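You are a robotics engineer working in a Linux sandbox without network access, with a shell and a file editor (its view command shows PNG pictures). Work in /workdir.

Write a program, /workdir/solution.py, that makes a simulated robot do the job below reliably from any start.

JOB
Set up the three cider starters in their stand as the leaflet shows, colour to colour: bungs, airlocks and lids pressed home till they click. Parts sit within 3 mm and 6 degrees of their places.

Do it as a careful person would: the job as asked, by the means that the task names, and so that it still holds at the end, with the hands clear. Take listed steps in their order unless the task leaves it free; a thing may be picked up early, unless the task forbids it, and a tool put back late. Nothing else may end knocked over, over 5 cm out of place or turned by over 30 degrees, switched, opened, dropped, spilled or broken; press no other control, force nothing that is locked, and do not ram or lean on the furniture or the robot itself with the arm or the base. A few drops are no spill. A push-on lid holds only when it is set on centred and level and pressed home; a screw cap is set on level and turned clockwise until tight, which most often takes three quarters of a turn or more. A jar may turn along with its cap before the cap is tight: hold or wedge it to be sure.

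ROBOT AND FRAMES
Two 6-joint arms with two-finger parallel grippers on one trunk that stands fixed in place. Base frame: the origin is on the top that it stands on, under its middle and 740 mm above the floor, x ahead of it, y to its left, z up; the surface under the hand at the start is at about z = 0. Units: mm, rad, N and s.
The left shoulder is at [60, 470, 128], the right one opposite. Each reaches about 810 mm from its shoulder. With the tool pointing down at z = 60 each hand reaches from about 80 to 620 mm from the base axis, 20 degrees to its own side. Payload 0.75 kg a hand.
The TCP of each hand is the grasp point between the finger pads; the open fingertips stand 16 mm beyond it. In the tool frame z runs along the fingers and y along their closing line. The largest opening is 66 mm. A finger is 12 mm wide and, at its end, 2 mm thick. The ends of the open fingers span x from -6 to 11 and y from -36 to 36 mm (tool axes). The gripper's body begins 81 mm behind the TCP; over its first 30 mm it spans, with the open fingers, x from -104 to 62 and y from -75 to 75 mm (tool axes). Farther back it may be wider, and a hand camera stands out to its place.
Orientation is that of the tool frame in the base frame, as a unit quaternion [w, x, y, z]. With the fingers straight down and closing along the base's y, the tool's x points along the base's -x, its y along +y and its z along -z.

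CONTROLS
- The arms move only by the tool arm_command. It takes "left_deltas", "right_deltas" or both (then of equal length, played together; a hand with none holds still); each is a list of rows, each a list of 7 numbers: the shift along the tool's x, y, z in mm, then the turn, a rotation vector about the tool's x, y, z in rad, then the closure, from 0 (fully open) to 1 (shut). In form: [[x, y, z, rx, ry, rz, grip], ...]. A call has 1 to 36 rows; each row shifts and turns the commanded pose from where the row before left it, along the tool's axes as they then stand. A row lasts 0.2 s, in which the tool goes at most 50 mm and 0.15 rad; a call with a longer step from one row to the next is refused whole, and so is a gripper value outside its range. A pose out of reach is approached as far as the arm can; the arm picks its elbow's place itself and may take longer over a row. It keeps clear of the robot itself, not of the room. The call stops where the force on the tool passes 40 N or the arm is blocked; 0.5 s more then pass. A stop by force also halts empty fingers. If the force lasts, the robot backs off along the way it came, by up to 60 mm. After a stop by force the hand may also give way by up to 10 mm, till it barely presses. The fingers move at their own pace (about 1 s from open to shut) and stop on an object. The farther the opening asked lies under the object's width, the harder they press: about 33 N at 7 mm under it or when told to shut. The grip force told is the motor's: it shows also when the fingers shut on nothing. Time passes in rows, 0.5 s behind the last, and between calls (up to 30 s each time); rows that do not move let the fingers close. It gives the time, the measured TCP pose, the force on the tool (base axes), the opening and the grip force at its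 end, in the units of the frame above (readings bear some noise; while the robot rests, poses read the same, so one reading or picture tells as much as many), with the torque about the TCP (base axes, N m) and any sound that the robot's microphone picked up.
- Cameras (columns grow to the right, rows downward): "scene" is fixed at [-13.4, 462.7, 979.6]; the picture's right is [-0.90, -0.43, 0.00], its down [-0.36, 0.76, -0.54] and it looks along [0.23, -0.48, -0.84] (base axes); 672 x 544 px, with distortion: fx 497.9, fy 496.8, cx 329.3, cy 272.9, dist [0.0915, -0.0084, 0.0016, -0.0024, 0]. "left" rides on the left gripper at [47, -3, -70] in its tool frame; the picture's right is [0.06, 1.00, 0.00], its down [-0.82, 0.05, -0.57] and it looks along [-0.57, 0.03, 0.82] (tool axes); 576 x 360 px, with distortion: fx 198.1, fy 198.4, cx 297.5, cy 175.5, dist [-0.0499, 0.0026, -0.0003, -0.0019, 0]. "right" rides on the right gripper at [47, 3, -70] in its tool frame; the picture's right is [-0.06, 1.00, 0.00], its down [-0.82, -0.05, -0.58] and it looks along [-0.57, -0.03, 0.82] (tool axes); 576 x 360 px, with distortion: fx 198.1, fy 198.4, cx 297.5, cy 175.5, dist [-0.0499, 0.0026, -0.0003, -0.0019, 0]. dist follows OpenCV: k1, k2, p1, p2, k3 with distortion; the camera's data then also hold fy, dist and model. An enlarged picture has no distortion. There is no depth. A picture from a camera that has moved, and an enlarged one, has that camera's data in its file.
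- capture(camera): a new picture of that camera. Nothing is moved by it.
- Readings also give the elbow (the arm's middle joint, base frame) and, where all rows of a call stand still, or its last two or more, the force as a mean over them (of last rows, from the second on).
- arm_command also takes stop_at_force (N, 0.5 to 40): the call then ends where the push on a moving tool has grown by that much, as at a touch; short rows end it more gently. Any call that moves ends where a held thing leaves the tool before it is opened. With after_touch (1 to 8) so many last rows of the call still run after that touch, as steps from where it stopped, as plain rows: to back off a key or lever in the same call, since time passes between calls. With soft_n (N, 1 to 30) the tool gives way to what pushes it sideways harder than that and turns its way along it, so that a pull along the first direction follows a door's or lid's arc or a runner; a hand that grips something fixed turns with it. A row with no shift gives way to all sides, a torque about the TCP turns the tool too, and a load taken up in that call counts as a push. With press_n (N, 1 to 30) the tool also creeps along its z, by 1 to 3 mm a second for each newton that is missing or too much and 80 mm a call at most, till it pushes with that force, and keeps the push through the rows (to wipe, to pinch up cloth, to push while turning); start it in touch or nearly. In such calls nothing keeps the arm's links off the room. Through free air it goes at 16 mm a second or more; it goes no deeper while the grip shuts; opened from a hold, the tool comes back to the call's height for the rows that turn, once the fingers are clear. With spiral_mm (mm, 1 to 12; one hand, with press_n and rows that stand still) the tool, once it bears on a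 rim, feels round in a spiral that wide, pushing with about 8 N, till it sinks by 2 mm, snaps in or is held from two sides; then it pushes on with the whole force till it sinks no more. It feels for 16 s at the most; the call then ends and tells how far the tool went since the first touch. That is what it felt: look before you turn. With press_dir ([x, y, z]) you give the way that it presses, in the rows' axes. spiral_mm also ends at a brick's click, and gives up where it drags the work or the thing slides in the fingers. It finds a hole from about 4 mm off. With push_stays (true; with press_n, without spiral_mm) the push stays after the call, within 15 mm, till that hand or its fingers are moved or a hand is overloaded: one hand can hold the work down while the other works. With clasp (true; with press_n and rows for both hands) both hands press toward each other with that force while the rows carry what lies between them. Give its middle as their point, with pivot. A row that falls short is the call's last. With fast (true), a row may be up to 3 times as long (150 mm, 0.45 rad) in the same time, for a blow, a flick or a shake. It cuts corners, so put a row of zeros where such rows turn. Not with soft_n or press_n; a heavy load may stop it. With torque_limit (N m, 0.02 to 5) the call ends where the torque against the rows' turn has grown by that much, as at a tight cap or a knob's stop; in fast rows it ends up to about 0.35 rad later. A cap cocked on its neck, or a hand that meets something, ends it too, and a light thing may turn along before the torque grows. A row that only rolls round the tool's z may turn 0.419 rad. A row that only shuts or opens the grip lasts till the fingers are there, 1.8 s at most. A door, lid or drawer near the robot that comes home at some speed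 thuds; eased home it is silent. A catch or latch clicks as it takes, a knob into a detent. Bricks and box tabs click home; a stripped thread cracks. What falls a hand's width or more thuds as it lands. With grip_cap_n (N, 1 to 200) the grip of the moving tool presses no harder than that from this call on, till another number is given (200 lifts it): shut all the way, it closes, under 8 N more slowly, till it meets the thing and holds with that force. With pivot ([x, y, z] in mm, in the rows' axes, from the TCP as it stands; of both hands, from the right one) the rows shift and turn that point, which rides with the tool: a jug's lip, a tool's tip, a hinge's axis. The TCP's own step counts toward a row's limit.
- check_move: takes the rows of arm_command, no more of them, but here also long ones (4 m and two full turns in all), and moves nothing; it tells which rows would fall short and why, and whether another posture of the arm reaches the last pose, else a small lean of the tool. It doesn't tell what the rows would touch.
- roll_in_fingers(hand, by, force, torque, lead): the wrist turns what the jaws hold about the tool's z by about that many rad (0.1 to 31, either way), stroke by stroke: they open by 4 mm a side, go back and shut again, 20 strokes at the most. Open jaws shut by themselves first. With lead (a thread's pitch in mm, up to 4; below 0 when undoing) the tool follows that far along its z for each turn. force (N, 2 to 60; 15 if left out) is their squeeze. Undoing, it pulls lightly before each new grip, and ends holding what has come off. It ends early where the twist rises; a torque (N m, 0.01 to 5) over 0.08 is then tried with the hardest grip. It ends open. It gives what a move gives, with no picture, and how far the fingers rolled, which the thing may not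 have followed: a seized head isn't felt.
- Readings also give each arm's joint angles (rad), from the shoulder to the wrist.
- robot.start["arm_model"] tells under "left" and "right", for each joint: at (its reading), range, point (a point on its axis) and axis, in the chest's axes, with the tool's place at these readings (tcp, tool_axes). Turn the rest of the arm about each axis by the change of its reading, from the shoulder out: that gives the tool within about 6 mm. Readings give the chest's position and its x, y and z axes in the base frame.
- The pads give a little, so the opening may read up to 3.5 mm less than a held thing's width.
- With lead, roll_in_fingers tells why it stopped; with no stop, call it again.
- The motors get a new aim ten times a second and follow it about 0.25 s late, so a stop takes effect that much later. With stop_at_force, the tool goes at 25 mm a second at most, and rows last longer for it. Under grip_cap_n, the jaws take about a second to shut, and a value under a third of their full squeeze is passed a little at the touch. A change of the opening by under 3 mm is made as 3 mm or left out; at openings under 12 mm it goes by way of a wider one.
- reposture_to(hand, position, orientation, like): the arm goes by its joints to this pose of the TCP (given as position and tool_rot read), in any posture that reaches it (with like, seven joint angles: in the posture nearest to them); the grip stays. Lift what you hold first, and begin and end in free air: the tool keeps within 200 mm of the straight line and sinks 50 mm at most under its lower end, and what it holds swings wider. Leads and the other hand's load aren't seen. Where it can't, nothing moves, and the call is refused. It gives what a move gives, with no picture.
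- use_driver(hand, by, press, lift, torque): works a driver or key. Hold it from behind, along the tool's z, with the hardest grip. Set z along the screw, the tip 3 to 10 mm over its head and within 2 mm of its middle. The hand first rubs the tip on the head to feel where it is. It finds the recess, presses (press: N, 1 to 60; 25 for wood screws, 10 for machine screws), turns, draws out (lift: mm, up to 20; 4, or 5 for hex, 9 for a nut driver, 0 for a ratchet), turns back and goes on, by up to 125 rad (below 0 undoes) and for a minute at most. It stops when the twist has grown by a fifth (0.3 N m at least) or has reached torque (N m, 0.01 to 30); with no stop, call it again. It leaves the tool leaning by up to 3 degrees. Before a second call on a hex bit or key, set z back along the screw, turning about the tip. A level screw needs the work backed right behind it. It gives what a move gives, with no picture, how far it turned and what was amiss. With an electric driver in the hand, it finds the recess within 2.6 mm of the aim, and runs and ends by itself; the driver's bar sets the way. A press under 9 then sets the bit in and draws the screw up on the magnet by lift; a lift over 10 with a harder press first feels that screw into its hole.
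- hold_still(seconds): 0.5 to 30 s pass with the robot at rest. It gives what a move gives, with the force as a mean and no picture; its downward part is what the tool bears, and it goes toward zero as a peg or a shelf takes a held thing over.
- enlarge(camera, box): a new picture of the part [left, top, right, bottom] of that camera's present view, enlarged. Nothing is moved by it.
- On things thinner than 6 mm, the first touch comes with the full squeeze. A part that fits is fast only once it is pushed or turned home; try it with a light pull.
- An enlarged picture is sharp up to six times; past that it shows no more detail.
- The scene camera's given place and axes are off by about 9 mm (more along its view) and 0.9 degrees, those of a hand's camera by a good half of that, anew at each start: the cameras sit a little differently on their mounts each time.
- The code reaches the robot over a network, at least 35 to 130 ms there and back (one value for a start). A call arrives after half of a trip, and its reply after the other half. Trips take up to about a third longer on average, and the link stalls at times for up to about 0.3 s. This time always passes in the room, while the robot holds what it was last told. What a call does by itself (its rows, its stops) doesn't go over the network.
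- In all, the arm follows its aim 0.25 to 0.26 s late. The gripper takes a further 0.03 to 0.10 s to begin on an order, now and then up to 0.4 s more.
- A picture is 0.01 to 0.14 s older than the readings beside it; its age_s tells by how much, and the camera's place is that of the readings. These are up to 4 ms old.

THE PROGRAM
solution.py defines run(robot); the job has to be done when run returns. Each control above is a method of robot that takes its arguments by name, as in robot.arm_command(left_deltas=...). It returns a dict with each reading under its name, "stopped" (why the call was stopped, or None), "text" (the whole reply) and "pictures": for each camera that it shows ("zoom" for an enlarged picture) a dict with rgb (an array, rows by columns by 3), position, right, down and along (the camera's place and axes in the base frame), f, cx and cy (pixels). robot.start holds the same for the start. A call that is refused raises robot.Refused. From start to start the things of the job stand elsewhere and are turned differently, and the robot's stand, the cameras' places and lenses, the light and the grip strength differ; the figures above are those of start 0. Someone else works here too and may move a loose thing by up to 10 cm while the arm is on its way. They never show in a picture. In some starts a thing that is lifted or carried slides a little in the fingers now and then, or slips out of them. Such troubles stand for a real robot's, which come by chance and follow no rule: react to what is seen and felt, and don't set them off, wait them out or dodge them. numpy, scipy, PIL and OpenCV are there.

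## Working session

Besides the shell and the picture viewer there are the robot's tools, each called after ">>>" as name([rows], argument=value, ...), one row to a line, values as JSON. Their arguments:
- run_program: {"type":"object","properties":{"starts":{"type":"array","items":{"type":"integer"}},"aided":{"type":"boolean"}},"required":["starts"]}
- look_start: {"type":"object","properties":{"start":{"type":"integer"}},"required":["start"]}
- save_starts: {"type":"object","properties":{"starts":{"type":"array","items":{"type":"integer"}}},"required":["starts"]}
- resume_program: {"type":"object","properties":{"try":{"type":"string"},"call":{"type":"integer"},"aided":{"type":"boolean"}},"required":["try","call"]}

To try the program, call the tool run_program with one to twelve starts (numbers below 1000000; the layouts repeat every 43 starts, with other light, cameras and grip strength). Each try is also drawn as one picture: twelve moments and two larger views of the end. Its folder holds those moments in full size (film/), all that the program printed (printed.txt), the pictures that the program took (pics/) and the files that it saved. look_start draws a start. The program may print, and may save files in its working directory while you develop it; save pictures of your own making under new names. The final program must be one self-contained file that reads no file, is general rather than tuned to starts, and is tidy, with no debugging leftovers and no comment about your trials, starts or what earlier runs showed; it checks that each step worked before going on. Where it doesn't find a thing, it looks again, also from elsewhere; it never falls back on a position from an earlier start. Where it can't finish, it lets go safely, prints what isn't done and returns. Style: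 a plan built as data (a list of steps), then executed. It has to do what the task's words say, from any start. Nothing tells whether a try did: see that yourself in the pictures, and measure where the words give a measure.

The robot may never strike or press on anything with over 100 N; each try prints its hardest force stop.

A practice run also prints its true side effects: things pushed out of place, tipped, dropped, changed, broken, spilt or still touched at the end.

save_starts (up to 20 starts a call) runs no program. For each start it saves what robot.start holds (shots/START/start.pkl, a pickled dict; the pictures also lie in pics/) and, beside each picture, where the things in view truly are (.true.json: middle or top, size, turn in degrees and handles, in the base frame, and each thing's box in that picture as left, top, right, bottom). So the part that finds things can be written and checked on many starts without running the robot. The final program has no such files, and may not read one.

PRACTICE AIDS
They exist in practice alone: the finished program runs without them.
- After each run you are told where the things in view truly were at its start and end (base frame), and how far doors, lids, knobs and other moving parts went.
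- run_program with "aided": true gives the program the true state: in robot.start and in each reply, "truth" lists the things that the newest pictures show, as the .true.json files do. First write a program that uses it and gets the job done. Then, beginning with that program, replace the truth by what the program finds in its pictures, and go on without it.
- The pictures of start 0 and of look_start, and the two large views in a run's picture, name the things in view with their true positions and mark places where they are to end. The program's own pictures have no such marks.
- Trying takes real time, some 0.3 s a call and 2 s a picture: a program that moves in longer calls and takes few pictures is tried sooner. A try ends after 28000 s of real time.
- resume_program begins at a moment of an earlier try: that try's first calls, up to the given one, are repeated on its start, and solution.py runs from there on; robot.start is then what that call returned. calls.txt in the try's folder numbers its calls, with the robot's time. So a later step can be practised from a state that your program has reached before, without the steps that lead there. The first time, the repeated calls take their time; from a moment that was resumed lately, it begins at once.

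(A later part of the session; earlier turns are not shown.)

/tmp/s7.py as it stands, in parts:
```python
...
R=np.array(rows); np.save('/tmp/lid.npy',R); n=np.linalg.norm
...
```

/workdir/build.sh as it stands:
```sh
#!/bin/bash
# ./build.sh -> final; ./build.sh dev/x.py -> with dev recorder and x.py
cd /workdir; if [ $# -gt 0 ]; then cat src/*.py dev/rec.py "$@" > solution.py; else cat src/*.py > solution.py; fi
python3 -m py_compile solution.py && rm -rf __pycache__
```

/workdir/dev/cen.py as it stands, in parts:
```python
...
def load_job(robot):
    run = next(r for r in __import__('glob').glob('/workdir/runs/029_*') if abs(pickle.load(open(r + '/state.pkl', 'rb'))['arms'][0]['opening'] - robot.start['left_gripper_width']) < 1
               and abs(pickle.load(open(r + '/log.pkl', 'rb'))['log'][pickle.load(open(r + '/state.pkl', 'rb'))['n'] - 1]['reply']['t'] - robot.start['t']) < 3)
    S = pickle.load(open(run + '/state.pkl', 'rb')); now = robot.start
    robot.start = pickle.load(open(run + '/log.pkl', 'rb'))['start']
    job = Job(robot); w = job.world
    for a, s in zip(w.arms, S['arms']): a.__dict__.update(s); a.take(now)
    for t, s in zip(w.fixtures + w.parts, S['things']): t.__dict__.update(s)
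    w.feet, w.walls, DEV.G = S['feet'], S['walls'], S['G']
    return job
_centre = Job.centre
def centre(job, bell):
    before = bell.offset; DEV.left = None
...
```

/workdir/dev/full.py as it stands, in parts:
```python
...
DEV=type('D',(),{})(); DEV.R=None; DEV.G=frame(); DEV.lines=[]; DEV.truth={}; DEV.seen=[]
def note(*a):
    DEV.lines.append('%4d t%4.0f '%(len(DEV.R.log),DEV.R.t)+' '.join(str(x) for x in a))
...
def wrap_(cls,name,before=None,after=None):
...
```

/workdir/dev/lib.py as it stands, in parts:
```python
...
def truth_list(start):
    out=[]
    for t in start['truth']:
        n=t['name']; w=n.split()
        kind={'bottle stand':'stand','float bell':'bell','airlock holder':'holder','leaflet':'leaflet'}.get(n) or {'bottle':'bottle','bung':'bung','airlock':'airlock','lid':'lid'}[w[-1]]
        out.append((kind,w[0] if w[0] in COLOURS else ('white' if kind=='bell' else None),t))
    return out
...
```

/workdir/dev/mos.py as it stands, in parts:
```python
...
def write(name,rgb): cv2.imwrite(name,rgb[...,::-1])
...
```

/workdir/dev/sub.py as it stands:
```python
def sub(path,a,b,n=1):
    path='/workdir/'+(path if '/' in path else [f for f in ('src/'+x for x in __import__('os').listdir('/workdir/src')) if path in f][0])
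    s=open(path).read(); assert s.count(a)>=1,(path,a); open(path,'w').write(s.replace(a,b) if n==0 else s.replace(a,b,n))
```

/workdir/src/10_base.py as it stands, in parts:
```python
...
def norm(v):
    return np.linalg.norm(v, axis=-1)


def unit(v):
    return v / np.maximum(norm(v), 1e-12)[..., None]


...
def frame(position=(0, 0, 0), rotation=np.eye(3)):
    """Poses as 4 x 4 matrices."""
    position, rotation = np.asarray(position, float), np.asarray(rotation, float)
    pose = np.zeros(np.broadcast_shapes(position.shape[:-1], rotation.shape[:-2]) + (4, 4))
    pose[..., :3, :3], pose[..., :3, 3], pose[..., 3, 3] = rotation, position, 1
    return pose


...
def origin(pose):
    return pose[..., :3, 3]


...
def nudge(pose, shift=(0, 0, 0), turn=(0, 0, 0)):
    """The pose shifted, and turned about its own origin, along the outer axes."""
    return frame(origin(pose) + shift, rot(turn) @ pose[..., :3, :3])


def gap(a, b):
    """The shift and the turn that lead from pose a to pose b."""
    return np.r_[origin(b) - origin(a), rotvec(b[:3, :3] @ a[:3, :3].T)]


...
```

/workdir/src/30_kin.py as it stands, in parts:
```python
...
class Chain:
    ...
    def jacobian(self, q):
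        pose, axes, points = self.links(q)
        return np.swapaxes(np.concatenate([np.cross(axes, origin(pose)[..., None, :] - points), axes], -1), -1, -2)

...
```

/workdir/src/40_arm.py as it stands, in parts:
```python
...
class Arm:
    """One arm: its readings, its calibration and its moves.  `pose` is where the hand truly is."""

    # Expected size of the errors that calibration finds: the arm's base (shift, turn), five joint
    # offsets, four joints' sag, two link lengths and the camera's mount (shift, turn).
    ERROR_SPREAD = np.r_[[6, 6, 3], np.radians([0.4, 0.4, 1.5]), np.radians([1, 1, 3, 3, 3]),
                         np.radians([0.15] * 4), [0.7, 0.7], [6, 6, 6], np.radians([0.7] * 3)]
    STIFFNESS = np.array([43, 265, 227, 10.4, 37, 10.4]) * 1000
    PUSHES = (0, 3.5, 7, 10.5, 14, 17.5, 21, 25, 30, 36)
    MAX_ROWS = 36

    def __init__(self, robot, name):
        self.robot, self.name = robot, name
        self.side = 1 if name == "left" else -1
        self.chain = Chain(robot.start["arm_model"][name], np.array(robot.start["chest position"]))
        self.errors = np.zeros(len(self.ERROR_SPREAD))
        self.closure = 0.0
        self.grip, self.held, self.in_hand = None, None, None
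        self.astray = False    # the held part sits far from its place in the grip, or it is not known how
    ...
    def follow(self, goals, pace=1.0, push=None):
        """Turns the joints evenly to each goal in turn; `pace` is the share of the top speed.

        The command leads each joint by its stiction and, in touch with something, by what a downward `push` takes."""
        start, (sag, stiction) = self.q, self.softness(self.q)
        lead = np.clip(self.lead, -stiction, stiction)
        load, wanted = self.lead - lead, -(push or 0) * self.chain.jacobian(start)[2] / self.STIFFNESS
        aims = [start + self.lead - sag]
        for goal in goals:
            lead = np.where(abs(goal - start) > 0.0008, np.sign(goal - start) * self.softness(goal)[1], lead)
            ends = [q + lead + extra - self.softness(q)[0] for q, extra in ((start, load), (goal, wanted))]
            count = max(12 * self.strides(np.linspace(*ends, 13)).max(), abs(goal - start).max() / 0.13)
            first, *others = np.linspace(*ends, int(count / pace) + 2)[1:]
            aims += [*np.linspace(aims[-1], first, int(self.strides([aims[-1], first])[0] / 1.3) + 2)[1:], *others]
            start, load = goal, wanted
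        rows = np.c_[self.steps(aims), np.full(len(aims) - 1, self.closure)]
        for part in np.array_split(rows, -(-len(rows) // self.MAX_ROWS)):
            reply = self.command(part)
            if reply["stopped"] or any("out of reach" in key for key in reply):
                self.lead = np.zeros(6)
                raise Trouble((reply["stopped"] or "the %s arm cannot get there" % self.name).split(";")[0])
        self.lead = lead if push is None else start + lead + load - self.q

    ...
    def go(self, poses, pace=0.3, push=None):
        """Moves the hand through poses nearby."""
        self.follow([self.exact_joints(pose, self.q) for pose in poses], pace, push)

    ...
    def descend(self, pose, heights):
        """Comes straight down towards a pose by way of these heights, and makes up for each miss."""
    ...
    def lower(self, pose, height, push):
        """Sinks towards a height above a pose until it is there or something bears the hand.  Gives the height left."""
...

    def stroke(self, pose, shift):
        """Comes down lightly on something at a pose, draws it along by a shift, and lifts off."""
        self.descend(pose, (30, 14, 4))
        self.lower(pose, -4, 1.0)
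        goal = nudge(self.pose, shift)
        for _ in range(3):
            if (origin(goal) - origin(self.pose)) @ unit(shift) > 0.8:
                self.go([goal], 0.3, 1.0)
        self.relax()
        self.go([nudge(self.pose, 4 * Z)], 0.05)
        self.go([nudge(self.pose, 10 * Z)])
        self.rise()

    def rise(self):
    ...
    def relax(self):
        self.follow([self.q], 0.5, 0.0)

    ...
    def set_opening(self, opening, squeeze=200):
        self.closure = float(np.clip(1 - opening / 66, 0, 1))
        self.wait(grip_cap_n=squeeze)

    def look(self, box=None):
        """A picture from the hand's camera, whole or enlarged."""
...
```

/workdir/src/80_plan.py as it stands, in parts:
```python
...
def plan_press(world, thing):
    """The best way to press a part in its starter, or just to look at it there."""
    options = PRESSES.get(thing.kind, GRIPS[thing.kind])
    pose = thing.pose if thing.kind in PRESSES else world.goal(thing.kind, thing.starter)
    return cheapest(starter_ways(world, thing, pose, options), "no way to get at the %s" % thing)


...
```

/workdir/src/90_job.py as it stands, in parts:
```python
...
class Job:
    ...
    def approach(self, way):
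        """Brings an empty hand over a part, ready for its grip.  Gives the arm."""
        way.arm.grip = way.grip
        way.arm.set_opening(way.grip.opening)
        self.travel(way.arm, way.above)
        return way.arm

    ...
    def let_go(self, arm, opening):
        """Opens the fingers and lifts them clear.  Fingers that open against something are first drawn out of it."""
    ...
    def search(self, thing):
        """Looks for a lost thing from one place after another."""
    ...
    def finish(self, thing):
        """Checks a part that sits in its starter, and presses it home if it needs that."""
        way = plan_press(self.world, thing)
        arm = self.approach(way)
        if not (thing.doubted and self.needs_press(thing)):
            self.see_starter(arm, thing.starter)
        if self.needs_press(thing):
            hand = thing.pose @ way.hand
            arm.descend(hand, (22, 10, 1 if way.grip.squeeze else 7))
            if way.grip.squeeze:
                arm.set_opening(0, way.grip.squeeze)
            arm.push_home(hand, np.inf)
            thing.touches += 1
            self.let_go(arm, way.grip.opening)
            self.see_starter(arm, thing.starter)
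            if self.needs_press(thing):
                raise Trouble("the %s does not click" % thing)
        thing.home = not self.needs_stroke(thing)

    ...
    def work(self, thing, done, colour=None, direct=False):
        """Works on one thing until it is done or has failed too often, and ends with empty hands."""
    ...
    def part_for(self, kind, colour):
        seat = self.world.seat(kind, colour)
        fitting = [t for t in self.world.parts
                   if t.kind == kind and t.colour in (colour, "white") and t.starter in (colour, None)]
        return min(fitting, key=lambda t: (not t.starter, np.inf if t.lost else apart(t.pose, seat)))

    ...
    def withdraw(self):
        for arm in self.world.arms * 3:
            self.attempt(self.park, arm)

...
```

```bash
cd /workdir && grep -c "^start" /tmp/sim_new.txt; grep -n "FAIL\|LOOP\|Error" /tmp/sim_new.txt | cut -c1-200
head -11 dev/cen.py | sed 's/push a bell outwards.*/watch the stack while the lid is pressed/' > dev/lid.py; cat >> dev/lid.py <<'E'
DEV.watch = None
def watch(arm, label):
    job, lid = DEV.watch; c = lid.starter
    r = DEV.R.enlarge(camera=arm.name, box=[190, 20, 390, 145]); T = truth_list(r)
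    get = lambda k: [t for kk, cc, t in T if kk == k and cc in (c, 'white') and norm(np.array(t['centre'][:2]) - DEV.spot[:2]) < 25]
    show = lambda k: '%s %s t%s' % (k[:3], (np.array(get(k)[0]['centre']) - DEV.spot).astype(int), get(k)[0]['tilt']) if get(k) else k[:3] + ' -'
    out = unit((origin(arm.pose) - arm.chain.shoulder) * [1, 1, 0]); M = np.array([out, np.cross(Z, out), Z])
    F = [e for e in DEV.R.log if e['name'] == 'arm_command'][-1]['reply'][arm.name + '_force']
    note('W', label, 'hand', (M @ gap(DEV.hand, arm.pose)[:3]).round(1), 'F', (M @ F).round(0), *[show(k) for k in ('bottle', 'lid', 'bell')], 'SNAP' * arm.clicked)
_ph = Arm.push_home
def push_home(arm, pose, hardest):
    DEV.hand = pose; DEV.on = True; watch(arm, 'before'); _ph(arm, pose, hardest)
Arm.push_home = push_home
DEV.on = False
wrap_(Arm, 'sink', None, lambda s, r, p, st, push=0.: DEV.on and watch(s, 'push%.0f' % push))
wrap_(Arm, 'relax', None, lambda s, r: DEV.on and watch(s, 'relax'))
def _risen(s, r):
    if DEV.on: watch(s, 'risen')
    DEV.on = False
wrap_(Arm, 'rise', None, _risen)
def _run(robot):
    job = load_job(robot); world = job.world; DEV.limit = 8
    bell = next(t for t in world.parts if t.kind == 'bell' and t.starter); c = bell.starter; bell.home = True
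    for a in world.arms: a.look()
    lid = job.part_for('lid', c); DEV.watch = job, lid; DEV.spot = np.round(origin(DEV.G @ frame(world.feet[c])) * [1, 1, 0])
    job.work(lid, lambda: lid.home, c, True)
    arm = job.heading_for[0]; note('W out', unit((origin(arm.pose) - arm.chain.shoulder) * [1, 1, 0]), 'lean', arm.grip.lean)
    for k in range(3):
        way = plan_press(world, lid); arm = job.approach(way); hand = lid.pose @ way.hand; arm.clicked = False
        arm.descend(hand, (22, 10, 7)); arm.push_home(hand, 21); job.let_go(arm, way.grip.opening)
    job.withdraw()
E
./build.sh dev/full.py dev/lid.py; ls runs/029_start46
```

```text
20
calls.txt
film
film.png
log.pkl
pics
printed.txt
solution.py
state.pkl
trace.txt
```

>>> resume_program(try="029_start46", call=246, aided=true)

```text
start 46: the program ran to its end; ended at 321 s after 0 calls; force stops 0; side effects: none; picture: runs/038_start46/film.png
truly, at the start (base frame, mm): bottle stand middle [383.0, 128.0, 16.0], turned -90.0 degrees; yellow starter bottle middle [512.0, 353.0, 61.0], turned -78.0 degrees; float bell middle [463.0, 58.0, 17.0], turned 143.0 degrees; green starter bottle middle [321.0, 586.0, 61.0], turned 124.0 degrees; float bell middle [615.0, -60.0, 17.0], turned -23.0 degrees; red starter bottle middle [599.0, 569.0, 61.0], turned -122.0 degrees; float bell middle [510.0, -177.0, 17.0], turned 35.0 degrees; yellow bung middle [89.0, 332.0, 13.0], turned -25.0 degrees; yellow airlock middle [500.0, -19.0, 17.0], turned 156.0 degrees; yellow airlock lid middle [209.0, 69.0, 6.0], turned 110.0 degrees; green bung middle [270.0, 179.0, 13.0], turned 88.0 degrees; green airlock middle [149.0, -77.0, 17.0], turned 48.0 degrees; green airlock lid middle [279.0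, -188.0, 6.0], turned 108.0 degrees; red bung middle [362.0, 466.0, 13.0], turned 134.0 degrees; red airlock middle [183.0, -163.0, 17.0], turned 166.0 degrees; red airlock lid middle [267.0, -26.0, 6.0], turned 102.0 degrees
truly, at the end (base frame, mm): bottle stand middle [383.0, 128.0, 16.0], turned -90.0 degrees; yellow starter bottle middle [512.0, 353.0, 61.0], turned -78.0 degrees; float bell middle [386.0, 35.0, 165.0], turned 177.0 degrees; green starter bottle middle [321.0, 586.0, 61.0], turned 124.0 degrees; float bell middle [615.0, -60.0, 17.0], turned -23.0 degrees; red starter bottle middle [386.0, 34.0, 69.0], turned 162.0 degrees; yellow bung middle [89.0, 332.0, 13.0], turned -25.0 degrees; yellow airlock middle [500.0, -19.0, 17.0], turned 156.0 degrees; yellow airlock lid middle [209.0, 69.0, 6.0], turned 110.0 degrees; green bung middle [270.0, 179.0, 13.0], turned 88.0 degrees; green airlock middle [149.0, -77.0, 17.0], turned 48.0 degrees; green airlock lid middle [279.0, -188.0, 6.0], turned 108.0 degrees; red bung middle [386.0, 34.0, 131.0], turned 73.0 degrees; red airlock middle [386.0, 34.0, 157.0], turned -151.0 degrees; red airlock lid middle [267.0, -26.0, 6.0], turned 102.0 degrees; airlock holder middle [440.0, -150.0, 13.0], turned -90.0 degrees
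Traceback (most recent call last):
  File "solution.py", line 2331, in run
    try: _run(R)
         ~~~~^^^
  File "solution.py", line 2372, in _run
    job = load_job(robot); world = job.world; DEV.limit = 8
                                   ^^^^^^^^^
AttributeError: 'NoneType' object has no attribute 'world'

calls 0 t 0
```

```bash
cd /workdir && python3 - <<'E'
s=open('dev/lid.py').read()
s=s.replace("DEV.watch = None\n","    return job\nDEV.watch = None\n",1)
open('dev/lid.py','w').write(s)
E
sed -n 8,14p dev/lid.py | cut -c1-100; ./build.sh dev/full.py dev/lid.py
```

```text
    job = Job(robot); w = job.world
    for a, s in zip(w.arms, S['arms']): a.__dict__.update(s); a.take(now)
    for t, s in zip(w.fixtures + w.parts, S['things']): t.__dict__.update(s)
    w.feet, w.walls, DEV.G = S['feet'], S['walls'], S['G']
    return job
DEV.watch = None
def watch(arm, label):
```

>>> resume_program(try="029_start46", call=246, aided=true)

```text
start 46: the program ran to its end; ended at 438 s after 146 calls; force stops 0; side effects: none; picture: runs/039_start46/film.png
truly, at the start (base frame, mm): bottle stand middle [383.0, 128.0, 16.0], turned -90.0 degrees; yellow starter bottle middle [512.0, 353.0, 61.0], turned -78.0 degrees; float bell middle [463.0, 58.0, 17.0], turned 143.0 degrees; green starter bottle middle [321.0, 586.0, 61.0], turned 124.0 degrees; float bell middle [615.0, -60.0, 17.0], turned -23.0 degrees; red starter bottle middle [599.0, 569.0, 61.0], turned -122.0 degrees; float bell middle [510.0, -177.0, 17.0], turned 35.0 degrees; yellow bung middle [89.0, 332.0, 13.0], turned -25.0 degrees; yellow airlock middle [500.0, -19.0, 17.0], turned 156.0 degrees; yellow airlock lid middle [209.0, 69.0, 6.0], turned 110.0 degrees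; green bung middle [270.0, 179.0, 13.0], turned 88.0 degrees; green airlock middle [149.0, -77.0, 17.0], turned 48.0 degrees; green airlock lid middle [279.0, -188.0, 6.0], turned 108.0 degrees; red bung middle [362.0, 466.0, 13.0], turned 134.0 degrees; red airlock middle [183.0, -163.0, 17.0], turned 166.0 degrees; red airlock lid middle [267.0, -26.0, 6.0], turned 102.0 degrees
truly, at the end (base frame, mm): bottle stand middle [383.0, 128.0, 16.0], turned -90.0 degrees; yellow starter bottle middle [512.0, 353.0, 61.0], turned -78.0 degrees; float bell middle [387.0, 31.0, 165.0], turned -173.0 degrees; green starter bottle middle [321.0, 586.0, 61.0], turned 124.0 degrees; float bell middle [615.0, -60.0, 17.0], turned -23.0 degrees; red starter bottle middle [386.0, 34.0, 69.0], turned 162.0 degrees; float bell middle [510.0, -177.0, 17.0], turned 35.0 degrees; yellow bung middle [89.0, 332.0, 13.0], turned -25.0 degrees; yellow airlock middle [500.0, -19.0, 17.0], turned 156.0 degrees; yellow airlock lid middle [209.0, 69.0, 6.0], turned 110.0 degrees; green bung middle [270.0, 179.0, 13.0], turned 88.0 degrees; green airlock middle [149.0, -77.0, 17.0], turned 48.0 degrees; green airlock lid middle [279.0, -188.0, 6.0], turned 108.0 degrees; red bung middle [386.0, 34.0, 131.0], turned 72.0 degrees; red airlock middle [386.0, 34.0, 157.0], turned -152.0 degrees; red airlock lid middle [386.0, 34.0, 189.0], turned 107.0 degrees
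calls 146 t 437.6
```

```bash
cd /workdir && d=$(ls -d runs/*_start46 | tail -1); echo $d; grep " W \|RECOVER\|FINISH" $d/trace.txt | cut -c10-170
```

```text
runs/039_start46
9 FINISH red lid
0 W before hand [-0.4 -0.9  8. ] F [-4. -1.  0.] bot [ 0  0 69] t0 lid [  0   0 190] t0 bel [  0   1 165] t0 
1 W push0 hand [-1.4  1.2  0.5] F [ 3. -1.  6.] bot [ 0  0 69] t0 lid [  0  -1 190] t0 bel [  0   1 165] t0 
2 W push4 hand [-1.3  1.2 -0.1] F [11.  0. 15.] bot [ 0  0 69] t0 lid [  0  -1 190] t0 bel [  1   1 165] t0 
3 W push7 hand [-1.4  1.1 -0.3] F [ 3.  0. 15.] bot [ 0  0 69] t0 lid [  0  -1 190] t1 bel [  0   1 165] t0 
4 W push10 hand [-2.7  1.2 -1.2] F [ 5. -0. 19.] bot [ 0  0 69] t0 lid [ -1   1 189] t1 bel [  0   2 165] t0 SNAP
5 W relax hand [-2.9  0.6 -0.7] F [-11.  -1.  -1.] bot [-1  0 69] t0 lid [ -1   0 189] t1 bel [  0   2 165] t0 SNAP
8 W risen hand [-1.9  0.4 52.7] F [-16.  -1.  -6.] bot [ 0  0 69] t0 lid [  0   0 189] t0 bel [  0   1 165] t0 SNAP
8 W out [ 0.6 -0.8  0. ] lean 25
5 W before hand [ 0.4 -0.6  7.4] F [2. 0. 5.] bot [ 0  0 69] t0 lid [  0   0 189] t0 bel [  0   1 165] t0 
6 W push0 hand [ 1.  -1.   0.6] F [ 4. -0. 11.] bot [ 0  0 69] t0 lid [  0  -1 189] t0 bel [  0   1 165] t0 
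7 W push4 hand [-0.3 -0.9  0.4] F [13.  1.  7.] bot [-1  0 69] t0 lid [ -1   1 189] t1 bel [  0   2 165] t1 
8 W push7 hand [-2.3 -0.2  0.6] F [ 8. -1.  8.] bot [-1  1 69] t1 lid [ -2   3 189] t1 bel [ -1   4 166] t1 
9 W push10 hand [-2.9  0.5  0.6] F [-7. -1. 12.] bot [-1  1 69] t1 lid [ -2   3 189] t1 bel [ -1   4 166] t1 
0 W push14 hand [-3.3  0.2  0.5] F [-0.  0. 21.] bot [-1  1 70] t1 lid [ -2   4 189] t2 bel [ -1   5 166] t1 
1 W push18 hand [-3.8  0.8  0.5] F [ 1. -1. 25.] bot [-1  1 70] t1 lid [ -2   4 189] t2 bel [ -1   5 166] t2 
2 W push21 hand [-4.5  0.8  0.6] F [ 7. -1. 32.] bot [-1  1 70] t2 lid [ -2   5 189] t2 bel [ -1   6 166] t2 
4 W relax hand [-4.4  0.5  1.1] F [-10.   0.   1.] bot [-1  1 70] t2 lid [ -2   5 189] t2 bel [ -1   6 166] t2 
7 W risen hand [-3.5  2.1 51. ] F [-15.  -1.  -7.] bot [ 0  0 69] t0 lid [  0   0 189] t0 bel [  1  -3 165] t0 
3 W before hand [-0.5  0.4  5.9] F [15. -0.  4.] bot [ 0  0 69] t0 lid [  0   0 189] t0 bel [  1  -3 165] t0 
4 W push0 hand [-1.1  0.8  0.5] F [15.  0.  5.] bot [ 0  0 69] t0 lid [  0   0 189] t0 bel [  1  -3 165] t0 
5 W push4 hand [-1.9  0.9  0.5] F [15.  1.  8.] bot [ 0  0 69] t0 lid [ -1   1 189] t0 bel [  1  -2 165] t0 
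6 W push7 hand [-2.1  0.7  0.3] F [-4. -0. 11.] bot [ 0  0 69] t0 lid [ -1   0 189] t1 bel [  1  -2 165] t0 
7 W push10 hand [-2.2  0.8  0.2] F [-6. -0. 12.] bot [ 0  0 69] t0 lid [ -1   1 189] t1 bel [  1  -2 165] t0 
8 W push14 hand [-2.4  0.8  0.1] F [ 1.  1. 20.] bot [ 0  0 69] t0 lid [ -1   1 189] t1 bel [  1  -2 165] t1 
0 W push18 hand [-2.8  0.9  0.1] F [ 7. -1. 26.] bot [ 0  0 69] t0 lid [ -1   1 189] t1 bel [  0  -2 165] t1 
1 W push21 hand [-4.4  1.6  0.3] F [14. -0. 35.] bot [-1  1 69] t1 lid [ -2   3 189] t1 bel [  0   0 166] t1 
2 W relax hand [-4.4  1.3  0.6] F [ 2. -2.  8.] bot [-1  1 69] t1 lid [ -2   3 189] t1 bel [  0   0 166] t1 
5 W risen hand [-3.1  2.2 51.8] F [-15.  -0.  -7.] bot [ 0  0 69] t0 lid [  0   0 189] t0 bel [  1  -1 165] t0 
1 W before hand [ 0.9 -0.3  6.3] F [17. -0.  5.] bot [ 0  0 69] t0 lid [  0   0 189] t0 bel [  1  -1 165] t0 
2 W push0 hand [-0.3 -0.1  2.2] F [16. -0.  5.] bot [ 0  0 69] t0 lid [  0   0 189] t0 bel [  1  -1 165] t0 
3 W push4 hand [-1.3  0.9  0.5] F [12. -1. 14.] bot [ 0  0 69] t0 lid [  0   0 189] t0 bel [  0  -1 165] t0 
4 W push7 hand [-1.3  0.9  0.4] F [ 6.  1. 13.] bot [ 0  0 69] t0 lid [  0   0 189] t0 bel [  0  -1 165] t0 
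6 W push10 hand [-2.4  1.1  0.3] F [11.  1. 18.] bot [-1  0 69] t1 lid [ -1   2 189] t1 bel [  0   0 165] t1 
7 W push14 hand [-4.   1.1  0.4] F [13.  0. 25.] bot [-1  1 69] t1 lid [ -2   3 189] t1 bel [ -1   1 166] t1 
8 W push18 hand [-5.   1.4  0.4] F [11. -0. 26.] bot [-1  1 70] t1 lid [ -2   4 189] t2 bel [ -1   2 166] t2 
9 W push21 hand [-5.7  1.4  0.5] F [14. -2. 31.] bot [-1  1 70] t1 lid [ -3   4 189] t2 bel [ -2   2 166] t2 
0 W relax hand [-5.3  1.3  0.7] F [11.  0. 15.] bot [-1  1 70] t1 lid [ -2   4 189] t2 bel [ -1   2 166] t2 
4 W risen hand [-6.8  1.6 52.8] F [-15.  -1.  -9.] bot [ 0  0 69] t0 lid [  0   0 189] t0 bel [  1  -3 165] t0 
```

```bash
cd /workdir && diff <(cat old/src_035/40_arm.py) src/40_arm.py; diff old/src_035/90_job.py src/90_job.py; cat > /tmp/e1.py <<'E'
exec(open('/workdir/dev/sub.py').read())
sub('arm','''    MAX_ROWS = 36
''','''    PUSH_SLANT = 0.15    # a push is aimed this much outwards, since the joints' friction bends it inwards
    MAX_ROWS = 36
''')
sub('arm','''        load, wanted = self.lead - lead, -(push or 0) * self.chain.jacobian(start)[2] / self.STIFFNESS
''','''        force = (push or 0) * (self.PUSH_SLANT * unit((origin(self.pose) - self.chain.shoulder) * [1, 1, 0]) - Z)
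        load, wanted = self.lead - lead, force @ self.chain.jacobian(start)[:3] / self.STIFFNESS
''')
sub('arm','''    def stroke(self, pose, shift):
''','''    def press(self, pose):
        """Presses something home with the fingertips.  As that may tip it, they bring it back before they lift off."""
        self.descend(pose, (22, 10, 5))
        self.lower(pose, -4, 1.0)
        touch = nudge(pose, gap(pose, self.pose)[:3] * [1, 1, 0])
        self.push_home(touch, np.inf)
        for _ in range(4):
            miss = gap(self.pose, touch)[:3] * [1, 1, 0]
            if norm(miss) > 0.8:
                self.go([nudge(self.pose, miss)], 0.1, 5.0)
        self.lift_off()

    def stroke(self, pose, shift):
''')
sub('arm','''                self.go([goal], 0.3, 1.0)
        self.relax()
''','''                self.go([goal], 0.3, 1.0)
        self.lift_off()

    def lift_off(self):
        self.relax()
''')
sub('job','''            hand = thing.pose @ way.hand
            arm.descend(hand, (22, 10, 1 if way.grip.squeeze else 7))
            if way.grip.squeeze:
                arm.set_opening(0, way.grip.squeeze)
            arm.push_home(hand, np.inf)
            thing.touches += 1
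            self.let_go(arm, way.grip.opening)
''','''            hand = thing.pose @ way.hand
            if way.grip.squeeze:
                arm.descend(hand, (22, 10, 1))
                arm.set_opening(0, way.grip.squeeze)
                arm.push_home(hand, np.inf)
                self.let_go(arm, way.grip.opening)
            else:
                arm.press(hand)
            thing.touches += 1
''')
E
python3 /tmp/e1.py
python3 - <<'E'
s=open('/workdir/dev/lid.py').read()
s=s[:s.index('DEV.watch = None')]+'''DEV.on = False; DEV.cap = None
def watch(arm, label):
    c = DEV.lid.starter
    r = DEV.R.enlarge(camera=arm.name, box=[190, 20, 390, 145]) if label in DEV.pics else {}; T = truth_list(r)
    get = lambda k: [t for kk, cc, t in T if kk == k and cc in (c, 'white') and norm(np.array(t['centre'][:2]) - DEV.spot[:2]) < 25]
    out = unit((origin(arm.pose) - arm.chain.shoulder) * [1, 1, 0]); M = np.array([out, np.cross(Z, out), Z])
    rec = {k: np.array(get(k)[0]['centre']) - DEV.spot for k in ('lid', 'bell') if get(k)}; rec['hand'] = M @ gap(DEV.hand, arm.pose)[:3]; rec['M'] = M
    DEV.recs[label] = rec
    note('W', label, 'hand', rec['hand'].round(1), *['%s %s' % (k, rec[k].astype(int)) for k in ('lid', 'bell') if k in rec], 'SNAP' * arm.clicked)
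DEV.pics = ('before', 'pushed', 'back', 'risen')
_press, _ph = Arm.press, Arm.push_home
def press(arm, pose):
    DEV.hand = pose; DEV.on = True; DEV.recs = R = {}; watch(arm, 'before'); n = len(DEV.R.log)
    _press(arm, pose); watch(arm, 'risen'); DEV.on = False
    M = R['touch']['M']; d = lambda a, b, k: (M @ (R[b][k] - R[a][k]))[:2].round(0) if k in R[a] and k in R[b] else None
    h = lambda b: (R[b]['hand'] - R['touch']['hand'])[:2].round(1)
    print('k %.2f' % Arm.PUSH_SLANT, arm.name[0], arm.grip.lean, 'snap' * arm.clicked, 'push', DEV.last, 'drift', h('pushed'), 'lid', d('before', 'pushed', 'lid'), '| back', h('back'), 'lid', d('before', 'back', 'lid'), '| BELL', d('before', 'risen', 'bell'))
def push_home(arm, pose, hardest):
    if DEV.on: watch(arm, 'touch')
    _ph(arm, pose, DEV.cap or hardest)
    if DEV.on: watch(arm, 'pushed')
Arm.press, Arm.push_home = press, push_home
wrap_(Arm, 'sink', None, lambda s, r, p, st, push=0.: setattr(DEV, 'last', push))
wrap_(Arm, 'lift_off', lambda s: DEV.on and watch(s, 'back'))
def _run(robot):
    job = load_job(robot); world = job.world; DEV.limit = 8
    bell = next(t for t in world.parts if t.kind == 'bell' and t.starter); c = bell.starter; bell.home = True
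    for a in world.arms: a.look()
    DEV.lid = lid = job.part_for('lid', c); DEV.spot = np.round(origin(DEV.G @ frame(world.feet[c])) * [1, 1, 0])
    job.work(lid, lambda: lid.home, c, True); DEV.cap = 21
    for k in (0, 0.15, 0.3) * 3:
        Arm.PUSH_SLANT = k
        way = plan_press(world, lid); arm = job.approach(way); arm.clicked = False
        arm.press(lid.pose @ way.hand)
    job.withdraw()
'''
open('/workdir/dev/lid.py','w').write(s)
E
./build.sh dev/full.py dev/lid.py
```

```text
(no output)
```

>>> resume_program(try="029_start46", call=246, aided=true)

```text
start 46: the program ran to its end; ended at 607 s after 309 calls; force stops 0; side effects: none; picture: runs/040_start46/film.png
truly, at the start (base frame, mm): bottle stand middle [383.0, 128.0, 16.0], turned -90.0 degrees; yellow starter bottle middle [512.0, 353.0, 61.0], turned -78.0 degrees; float bell middle [463.0, 58.0, 17.0], turned 143.0 degrees; green starter bottle middle [321.0, 586.0, 61.0], turned 124.0 degrees; float bell middle [615.0, -60.0, 17.0], turned -23.0 degrees; red starter bottle middle [599.0, 569.0, 61.0], turned -122.0 degrees; float bell middle [510.0, -177.0, 17.0], turned 35.0 degrees; yellow bung middle [89.0, 332.0, 13.0], turned -25.0 degrees; yellow airlock middle [500.0, -19.0, 17.0], turned 156.0 degrees; yellow airlock lid middle [209.0, 69.0, 6.0], turned 110.0 degrees; green bung middle [270.0, 179.0, 13.0], turned 88.0 degrees; green airlock middle [149.0, -77.0, 17.0], turned 48.0 degrees; green airlock lid middle [279.0, -188.0, 6.0], turned 108.0 degrees; red bung middle [362.0, 466.0, 13.0], turned 134.0 degrees; red airlock middle [183.0, -163.0, 17.0], turned 166.0 degrees; red airlock lid middle [267.0, -26.0, 6.0], turned 102.0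 degrees
truly, at the end (base frame, mm): bottle stand middle [383.0, 128.0, 16.0], turned -90.0 degrees; yellow starter bottle middle [512.0, 353.0, 61.0], turned -78.0 degrees; float bell middle [387.0, 36.0, 165.0], turned 178.0 degrees; green starter bottle middle [321.0, 586.0, 61.0], turned 124.0 degrees; float bell middle [615.0, -60.0, 17.0], turned -23.0 degrees; red starter bottle middle [387.0, 34.0, 69.0], turned 164.0 degrees; float bell middle [510.0, -177.0, 17.0], turned 35.0 degrees; yellow bung middle [89.0, 332.0, 13.0], turned -25.0 degrees; yellow airlock middle [500.0, -19.0, 17.0], turned 156.0 degrees; yellow airlock lid middle [209.0, 69.0, 6.0], turned 110.0 degrees; green bung middle [270.0, 179.0, 13.0], turned 88.0 degrees; green airlock middle [149.0, -77.0, 17.0], turned 48.0 degrees; green airlock lid middle [279.0, -188.0, 6.0], turned 108.0 degrees; red bung middle [387.0, 34.0, 131.0], turned 74.0 degrees; red airlock middle [387.0, 34.0, 157.0], turned -150.0 degrees; red airlock lid middle [387.0, 34.0, 189.0], turned 107.0 degrees
k 0.15 l 25 snap push 10.5 drift [-1.8  0.9] lid [-2.  0.] | back [-1.8  0.2] lid [-2.  0.] | BELL [0. 0.]
k 0.00 l 25  push 21 drift [-4.3  0.7] lid [-4.  0.] | back [-1.   0.3] lid [-1.  1.] | BELL [1. 1.]
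k 0.15 l 25  push 21 drift [-2.3  0.7] lid [-1. -0.] | back [-0.2 -0.2] lid [0. 0.] | BELL [0. 0.]
k 0.30 l 25  push 21 drift [-1.3  0.4] lid [0. 0.] | back [-0.9 -0.1] lid [ 1. -1.] | BELL [0. 0.]
k 0.00 l 25  push 21 drift [-5.1  0.9] lid [-3.  1.] | back [-0.8 -0.1] lid [1. 0.] | BELL [-1.  1.]
k 0.15 l 25  push 21 drift [-2.6  0.2] lid [-2.  0.] | back [-1.1 -0.1] lid [1. 1.] | BELL [0. 0.]
k 0.30 l 25  push 21 drift [-1.3  0.5] lid [1. 0.] | back [-0.4 -0.5] lid [1. 0.] | BELL [0. 0.]
k 0.00 l 25  push 21 drift [-5.   0.7] lid [-4.  0.] | back [-1.2 -0.2] lid [-1. -1.] | BELL [0. 0.]
k 0.15 l 25  push 21 drift [-2.4  0.6] lid [-1.  1.] | back [-0.1 -0.3] lid [1. 0.] | BELL [0. 0.]
k 0.30 l 25  push 21 drift [-1.6  0.5] lid [1. 1.] | back [-0.7 -0.1] lid [1. 0.] | BELL [0. 0.]
calls 309 t 606.8
```

```bash
cd /workdir && sed -i 's/for k in (0, 0.15, 0.3) \* 3:/for k in (0.1, 0.22, 0.35) * 3:/' dev/lid.py && sed -i 's/PUSH_SLANT = 0.15 /PUSH_SLANT = 0.22 /' src/40_arm.py && ./build.sh dev/full.py dev/lid.py
```

```text
(no output)
```

>>> resume_program(try="029_start43", call=290, aided=true)

```text
start 43: the program ran to its end; ended at 621 s after 299 calls; force stops 0; side effects: none; picture: runs/041_start43/film.png
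truly, at the start (base frame, mm): bottle stand middle [218.0, -155.0, 16.0], turned -159.0 degrees; yellow starter bottle middle [405.0, 260.0, 61.0], turned -155.0 degrees; float bell middle [454.0, -4.0, 17.0], turned -93.0 degrees; green starter bottle middle [469.0, 162.0, 61.0], turned -68.0 degrees; float bell middle [337.0, -383.0, 17.0], turned 102.0 degrees; red starter bottle middle [89.0, 295.0, 61.0], turned -153.0 degrees; float bell middle [258.0, -553.0, 17.0], turned -107.0 degrees; yellow bung middle [410.0, 55.0, 13.0], turned -137.0 degrees; yellow airlock middle [484.0, -462.0, 17.0], turned 35.0 degrees; yellow airlock lid middle [245.0, -493.0, 6.0], turned -7.0 degrees; green bung middle [219.0, 162.0, 13.0], turned 51.0 degrees; green airlock middle [436.0, -223.0, 17.0], turned -120.0 degrees; green airlock lid middle [260.0, -310.0, 6.0], turned 55.0 degrees; red bung middle [246.0, 93.0, 13.0], turned -117.0 degrees; red airlock middle [269.0, -421.0, 17.0], turned -20.0 degrees; red airlock lid middle [137.0, -338.0, 6.0], turned -44.0 degrees
truly, at the end (base frame, mm): bottle stand middle [218.0, -155.0, 16.0], turned -158.0 degrees; yellow starter bottle middle [308.0, -123.0, 69.0], turned 148.0 degrees; green starter bottle middle [469.0, 162.0, 61.0], turned -68.0 degrees; float bell middle [337.0, -383.0, 17.0], turned 102.0 degrees; red starter bottle middle [89.0, 295.0, 61.0], turned -153.0 degrees; float bell middle [258.0, -553.0, 17.0], turned -107.0 degrees; yellow bung middle [308.0, -123.0, 131.0], turned -134.0 degrees; yellow airlock middle [308.0, -123.0, 157.0], turned -90.0 degrees; yellow airlock lid middle [308.0, -123.0, 189.0], turned -45.0 degrees; green bung middle [219.0, 162.0, 13.0], turned 51.0 degrees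; green airlock middle [436.0, -223.0, 17.0], turned -120.0 degrees; green airlock lid middle [260.0, -310.0, 6.0], turned 55.0 degrees; red bung middle [246.0, 93.0, 13.0], turned -117.0 degrees; red airlock middle [269.0, -421.0, 17.0], turned -20.0 degrees; red airlock lid middle [137.0, -338.0, 6.0], turned -44.0 degrees; airlock holder middle [390.0, -400.0, 13.0], turned -90.0 degrees
k 0.22 r 12 snap push 1.0 drift [0. 0.] lid [1. 1.] | back [0. 0.] lid [1. 1.] | BELL [0. 0.]
k 0.10 r 12  push 21 drift [-0.2  0.1] lid [-1.  1.] | back [-0.2  0.1] lid [-1.  1.] | BELL [0. 0.]
k 0.22 r 12  push 21 drift [-0.3 -0.4] lid [1. 1.] | back [-0.3 -0.4] lid [1. 1.] | BELL [0. 0.]
k 0.35 r 12  push 21 drift [3.7 1.2] lid [5. 2.] | back [-0.1  1.1] lid [1. 2.] | BELL [-0. -1.]
k 0.10 r 12  push 21 drift [-1.6 -0.2] lid [0. 0.] | back [-0.4  0.1] lid [0. 0.] | BELL [0. 0.]
k 0.22 r 12  push 21 drift [0.6 0. ] lid [2. 0.] | back [0.6 0. ] lid [2. 0.] | BELL [1. 1.]
k 0.35 r 12  push 21 drift [3.4 1.4] lid [6. 2.] | back [0.5 1.3] lid [2. 2.] | BELL [ 1. -1.]
k 0.10 r 12  push 21 drift [-0.8  0.1] lid [-1.  1.] | back [-0.8  0.1] lid [-1.  1.] | BELL [0. 0.]
k 0.22 r 12  push 21 drift [0.9 0.3] lid [2. 2.] | back [-0.6  0.3] lid [1. 1.] | BELL [0. 0.]
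k 0.35 r 12  push 21 drift [3.2 0.6] lid [4. 2.] | back [ 0.3 -0.3] lid [1. 1.] | BELL [0. 0.]
calls 299 t 620.6
```

>>> resume_program(try="029_start50", call=273, aided=true)

```text
start 50: the program ran to its end; ended at 668 s after 331 calls; force stops 0; side effects: none; picture: runs/042_start50/film.png
truly, at the start (base frame, mm): bottle stand middle [364.0, 39.0, 16.0], turned -88.0 degrees; yellow starter bottle middle [476.0, 218.0, 61.0], turned 89.0 degrees; float bell middle [518.0, -40.0, 17.0], turned -70.0 degrees; green starter bottle middle [497.0, 341.0, 61.0], turned -91.0 degrees; float bell middle [272.0, -420.0, 17.0], turned 46.0 degrees; red starter bottle middle [485.0, 92.0, 61.0], turned 31.0 degrees; float bell middle [252.0, -74.0, 17.0], turned 63.0 degrees; yellow bung middle [365.0, 401.0, 13.0], turned 55.0 degrees; yellow airlock middle [467.0, -23.0, 17.0], turned -97.0 degrees; yellow airlock lid middle [524.0, -286.0, 6.0], turned -30.0 degrees; green bung middle [237.0, 299.0, 13.0], turned -52.0 degrees; green airlock middle [222.0, -338.0, 17.0], turned 105.0 degrees; green airlock lid middle [206.0, 157.0, 6.0], turned -32.0 degrees; red bung middle [526.0, 438.0, 13.0], turned -98.0 degrees; red airlock middle [476.0, -110.0, 17.0], turned 103.0 degrees; red airlock lid middle [252.0, 0.0, 6.0], turned 107.0 degrees
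truly, at the end (base frame, mm): bottle stand middle [364.0, 39.0, 16.0], turned -88.0 degrees; yellow starter bottle middle [476.0, 218.0, 61.0], turned 89.0 degrees; float bell middle [518.0, -40.0, 17.0], turned -70.0 degrees; green starter bottle middle [497.0, 341.0, 61.0], turned -91.0 degrees; float bell middle [272.0, -420.0, 17.0], turned 46.0 degrees; red starter bottle middle [371.0, -56.0, 69.0], turned 15.0 degrees; yellow bung middle [365.0, 401.0, 13.0], turned 55.0 degrees; yellow airlock middle [420.0, -417.0, 17.0], turned -89.0 degrees; yellow airlock lid middle [524.0, -286.0, 6.0], turned -30.0 degrees; green bung middle [237.0, 299.0, 13.0], turned -52.0 degrees; green airlock middle [222.0, -338.0, 17.0], turned 105.0 degrees; green airlock lid middle [206.0, 157.0, 6.0], turned -32.0 degrees; red bung middle [371.0, -56.0, 131.0], turned -128.0 degrees; red airlock middle [371.0, -56.0, 157.0], turned -119.0 degrees; red airlock lid middle [371.0, -56.0, 189.0], turned 81.0 degrees; airlock holder middle [440.0, -250.0, 13.0], turned -90.0 degrees
k 0.22 r 25 snap push 14 drift [-2.1 -0.7] lid [-1. -1.] | back [-1.1  0. ] lid [0. 0.] | BELL [-1. -1.]
k 0.10 r 25  push 21 drift [-3.9 -0.7] lid [-2. -1.] | back [-2.3  0.1] lid [-1. -1.] | BELL [0. 0.]
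k 0.22 r 25  push 21 drift [-2.5 -0.5] lid [-2. -1.] | back [-0.9 -0.1] lid [-1. -1.] | BELL [0. 0.]
k 0.35 r 25  push 21 drift [-2.1 -1.2] lid [-2. -2.] | back [0.  0.5] lid [-1. -1.] | BELL [-1. -1.]
k 0.10 r 25  push 21 drift [-3.4 -1. ] lid [-2. -0.] | back [-0.5  0.1] lid [0. 0.] | BELL [0. 0.]
k 0.22 r 25  push 21 drift [-3.1 -0.4] lid [-0. -1.] | back [-1.7 -0. ] lid [ 1. -1.] | BELL [0. 0.]
k 0.35 r 25  push 21 drift [-1.5 -0.6] lid [0. 0.] | back [-1.4 -0.1] lid [0. 0.] | BELL [0. 0.]
k 0.10 r 25  push 21 drift [-3.  -0.1] lid [-1. -1.] | back [-1.9  0.1] lid [0. 0.] | BELL [ 1. -1.]
k 0.22 r 25  push 21 drift [-2.6 -0.6] lid [-1. -1.] | back [-1.8  0. ] lid [0. 0.] | BELL [0. 0.]
k 0.35 r 25  push 21 drift [-0.4 -0.5] lid [ 2. -1.] | back [-0.4 -0.5] lid [ 2. -1.] | BELL [-1.  1.]
calls 331 t 668.0
```

>>> resume_program(try="029_start53", call=254, aided=true)

```text
start 53: the program ran to its end; ended at 585 s after 324 calls; force stops 0; side effects: none; picture: runs/043_start53/film.png
truly, at the start (base frame, mm): bottle stand middle [308.0, 69.0, 16.0], turned 179.0 degrees; yellow starter bottle middle [557.0, 329.0, 61.0], turned 89.0 degrees; float bell middle [343.0, -214.0, 17.0], turned -173.0 degrees; green starter bottle middle [263.0, 374.0, 61.0], turned -121.0 degrees; float bell middle [363.0, -274.0, 17.0], turned -43.0 degrees; red starter bottle middle [415.0, 422.0, 61.0], turned -100.0 degrees; float bell middle [176.0, -8.0, 17.0], turned -93.0 degrees; yellow bung middle [274.0, 505.0, 13.0], turned -32.0 degrees; yellow airlock middle [378.0, -396.0, 17.0], turned -115.0 degrees; yellow airlock lid middle [254.0, -204.0, 6.0], turned -36.0 degrees; green bung middle [120.0, 202.0, 13.0], turned 151.0 degrees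; green airlock middle [357.0, -63.0, 17.0], turned -24.0 degrees; green airlock lid middle [353.0, -148.0, 6.0], turned -89.0 degrees; red bung middle [219.0, 276.0, 13.0], turned 29.0 degrees; red airlock middle [312.0, -302.0, 17.0], turned -85.0 degrees; red airlock lid middle [164.0, -295.0, 6.0], turned 134.0 degrees
truly, at the end (base frame, mm): bottle stand middle [308.0, 69.0, 16.0], turned 179.0 degrees; yellow starter bottle middle [402.0, 64.0, 69.0], turned 47.0 degrees; float bell middle [343.0, -214.0, 17.0], turned -173.0 degrees; green starter bottle middle [263.0, 374.0, 61.0], turned -121.0 degrees; float bell middle [363.0, -274.0, 17.0], turned -43.0 degrees; red starter bottle middle [415.0, 422.0, 61.0], turned -100.0 degrees; float bell middle [404.0, 64.0, 165.0], turned -66.0 degrees; yellow bung middle [402.0, 64.0, 131.0], turned -95.0 degrees; yellow airlock middle [402.0, 64.0, 157.0], turned -147.0 degrees; yellow airlock lid middle [402.0, 64.0, 189.0], turned 109.0 degrees; green bung middle [120.0, 202.0, 13.0], turned 151.0 degrees; green airlock middle [357.0, -63.0, 17.0], turned -24.0 degrees; green airlock lid middle [353.0, -148.0, 6.0], turned -89.0 degrees; red bung middle [219.0, 276.0, 13.0], turned 29.0 degrees; red airlock middle [312.0, -302.0, 17.0], turned -85.0 degrees; red airlock lid middle [164.0, -295.0, 6.0], turned 134.0 degrees
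k 0.22 l 25 snap push 14 drift [-2.   0.8] lid [-2.  1.] | back [-0.7  0.3] lid [-1.  1.] | BELL [0. 0.]
k 0.10 l 25  push 21 drift [-3.2  0.5] lid [-3.  1.] | back [-1.   0.3] lid [-1.  1.] | BELL [0. 0.]
k 0.22 l 25  push 21 drift [ 0.5 -1.2] lid [-1.  1.] | back [-0.6 -0.2] lid [1. 1.] | BELL [0. 0.]
k 0.35 l 25  push 21 drift [0.1 0.4] lid [0. 0.] | back [0.1 0.4] lid [0. 0.] | BELL [0. 0.]
k 0.10 l 25  push 21 drift [-4.1  0.6] lid [-1. -0.] | back [-1.3 -0.1] lid [ 1. -1.] | BELL [1. 1.]
k 0.22 l 25  push 21 drift [-1.5  0.4] lid [-2.  1.] | back [-0.9  0.3] lid [-1.  1.] | BELL [-1. -0.]
k 0.35 l 25  push 21 drift [-0.1  0.3] lid [0. 0.] | back [-0.1  0.3] lid [0. 0.] | BELL [0. 0.]
k 0.10 l 25  push 21 drift [-2.9 -0.3] lid [-3. -0.] | back [-0.7 -0.4] lid [-1. -0.] | BELL [0. 0.]
k 0.22 l 25  push 21 drift [-2.  -0.1] lid [0. 0.] | back [-0.8  0.2] lid [1. 0.] | BELL [1. 0.]
k 0.35 l 25  push 21 drift [-0.5  0.2] lid [ 2. -1.] | back [-0.5  0.2] lid [ 2. -1.] | BELL [0. 0.]
calls 324 t 585.2
```

```bash
cd /workdir && cat > /tmp/s8.py <<'E'
import pickle,glob,numpy as np,sys,re
from scipy.spatial.transform import Rotation as Ro
rows={}
for p in sorted(glob.glob('/workdir/runs/02[12356]_*/log.pkl')):
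    try: L=pickle.load(open(p,'rb'))['log']; T=open(p.replace('log.pkl','trace.txt')).read().split('\n')
    except Exception: continue
    for k,l in enumerate(T):
        m=re.search(r'(FINISH|PUT) (\w+) (lid|bung|airlock)',l)
        if not m or m.group(1)=='PUT' and m.group(3)!='airlock': continue
        seg=[]
        for x in T[k+1:]:
            if re.search('FINISH|PICK|PUT|RECOVER',x): break
            seg.append(x)
        s=[(float(re.search(r'push (\d+)',x).group(1)),np.array([float(v) for v in re.search(r'off \[(.*?)\]',x).group(1).split()]),int(x.split()[0])) for x in seg if ' sink ' in x]
        s=[x for x in s if x[0] in (0,4,7,10,14,18,21,25,30,36)]
        if len(s)<4 or s[0][0]!=0: continue
        e=L[s[0][2]-1]; h='left' if 'left_deltas' in e['args'] else 'right'; r=e['reply']
        w,x,y,z=r[h+'_tool_rot']; ax=Ro.from_quat([x,y,z,w]).as_matrix()[:2,2]
        out=np.array(r[h+'_position'][:2])-[60,470 if h=='left' else -470]; reach=np.linalg.norm(out); out/=reach; tan=np.array([-out[1],out[0]])
        d=s[-1][1][:2]-s[0][1][:2]
        rows.setdefault(m.group(3),[]).append([d@out/s[-1][0],d@tan/s[-1][0],ax@out,ax@tan,reach/500,s[-1][0]])
for k,R in rows.items():
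    R=np.array(R); print(k,len(R),'mean drift/N',R[:,:2].mean(0).round(3),'sd',R[:,:2].std(0).round(3))
    for lo,hi in ((-1,-.1),(-.1,.1),(.1,.3),(.3,.5),(.5,.75),(.75,1.1)):
        m=(R[:,2]>lo)&(R[:,2]<=hi)
        if m.any(): print('   axis out',lo,hi,m.sum(),'radial',R[m,0].mean().round(3),'+-',R[m,0].std().round(3),'reach',R[m,4].mean().round(2))
    A=np.c_[np.ones(len(R)),R[:,2],R[:,4]-1]; print('   radial ~ 1, axis, reach',np.linalg.lstsq(A,R[:,0],rcond=None)[0].round(3),'tang ~ axis',np.polyfit(R[:,3],R[:,1],1).round(3),R[:,3].std().round(2))
E
python3 /tmp/s8.py
```

```text
bung 89 mean drift/N [-0.134 -0.003] sd [0.071 0.037]
   axis out 0.1 0.3 80 radial -0.124 +- 0.062 reach 0.93
   axis out 0.3 0.5 9 radial -0.223 +- 0.081 reach 1.16
   radial ~ 1, axis, reach [-0.052 -0.393 -0.138] tang ~ axis [-0.725  0.001] 0.02
airlock 90 mean drift/N [-0.261 -0.014] sd [0.117 0.099]
   axis out 0.1 0.3 7 radial -0.153 +- 0.067 reach 0.91
   axis out 0.3 0.5 2 radial -0.3 +- 0.123 reach 1.13
   axis out 0.5 0.75 40 radial -0.324 +- 0.085 reach 1.13
   axis out 0.75 1.1 41 radial -0.216 +- 0.117 reach 1.15
   radial ~ 1, axis, reach [-0.31   0.095 -0.164] tang ~ axis [ 0.116 -0.013] 0.35
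lid 79 mean drift/N [-0.196 -0.004] sd [0.09  0.056]
   axis out 0.1 0.3 51 radial -0.162 +- 0.071 reach 0.88
   axis out 0.3 0.5 22 radial -0.246 +- 0.093 reach 1.07
   axis out 0.5 0.75 6 radial -0.293 +- 0.076 reach 1.17
   radial ~ 1, axis, reach [-0.072 -0.412  0.054] tang ~ axis [-0.844 -0.   ] 0.04
```

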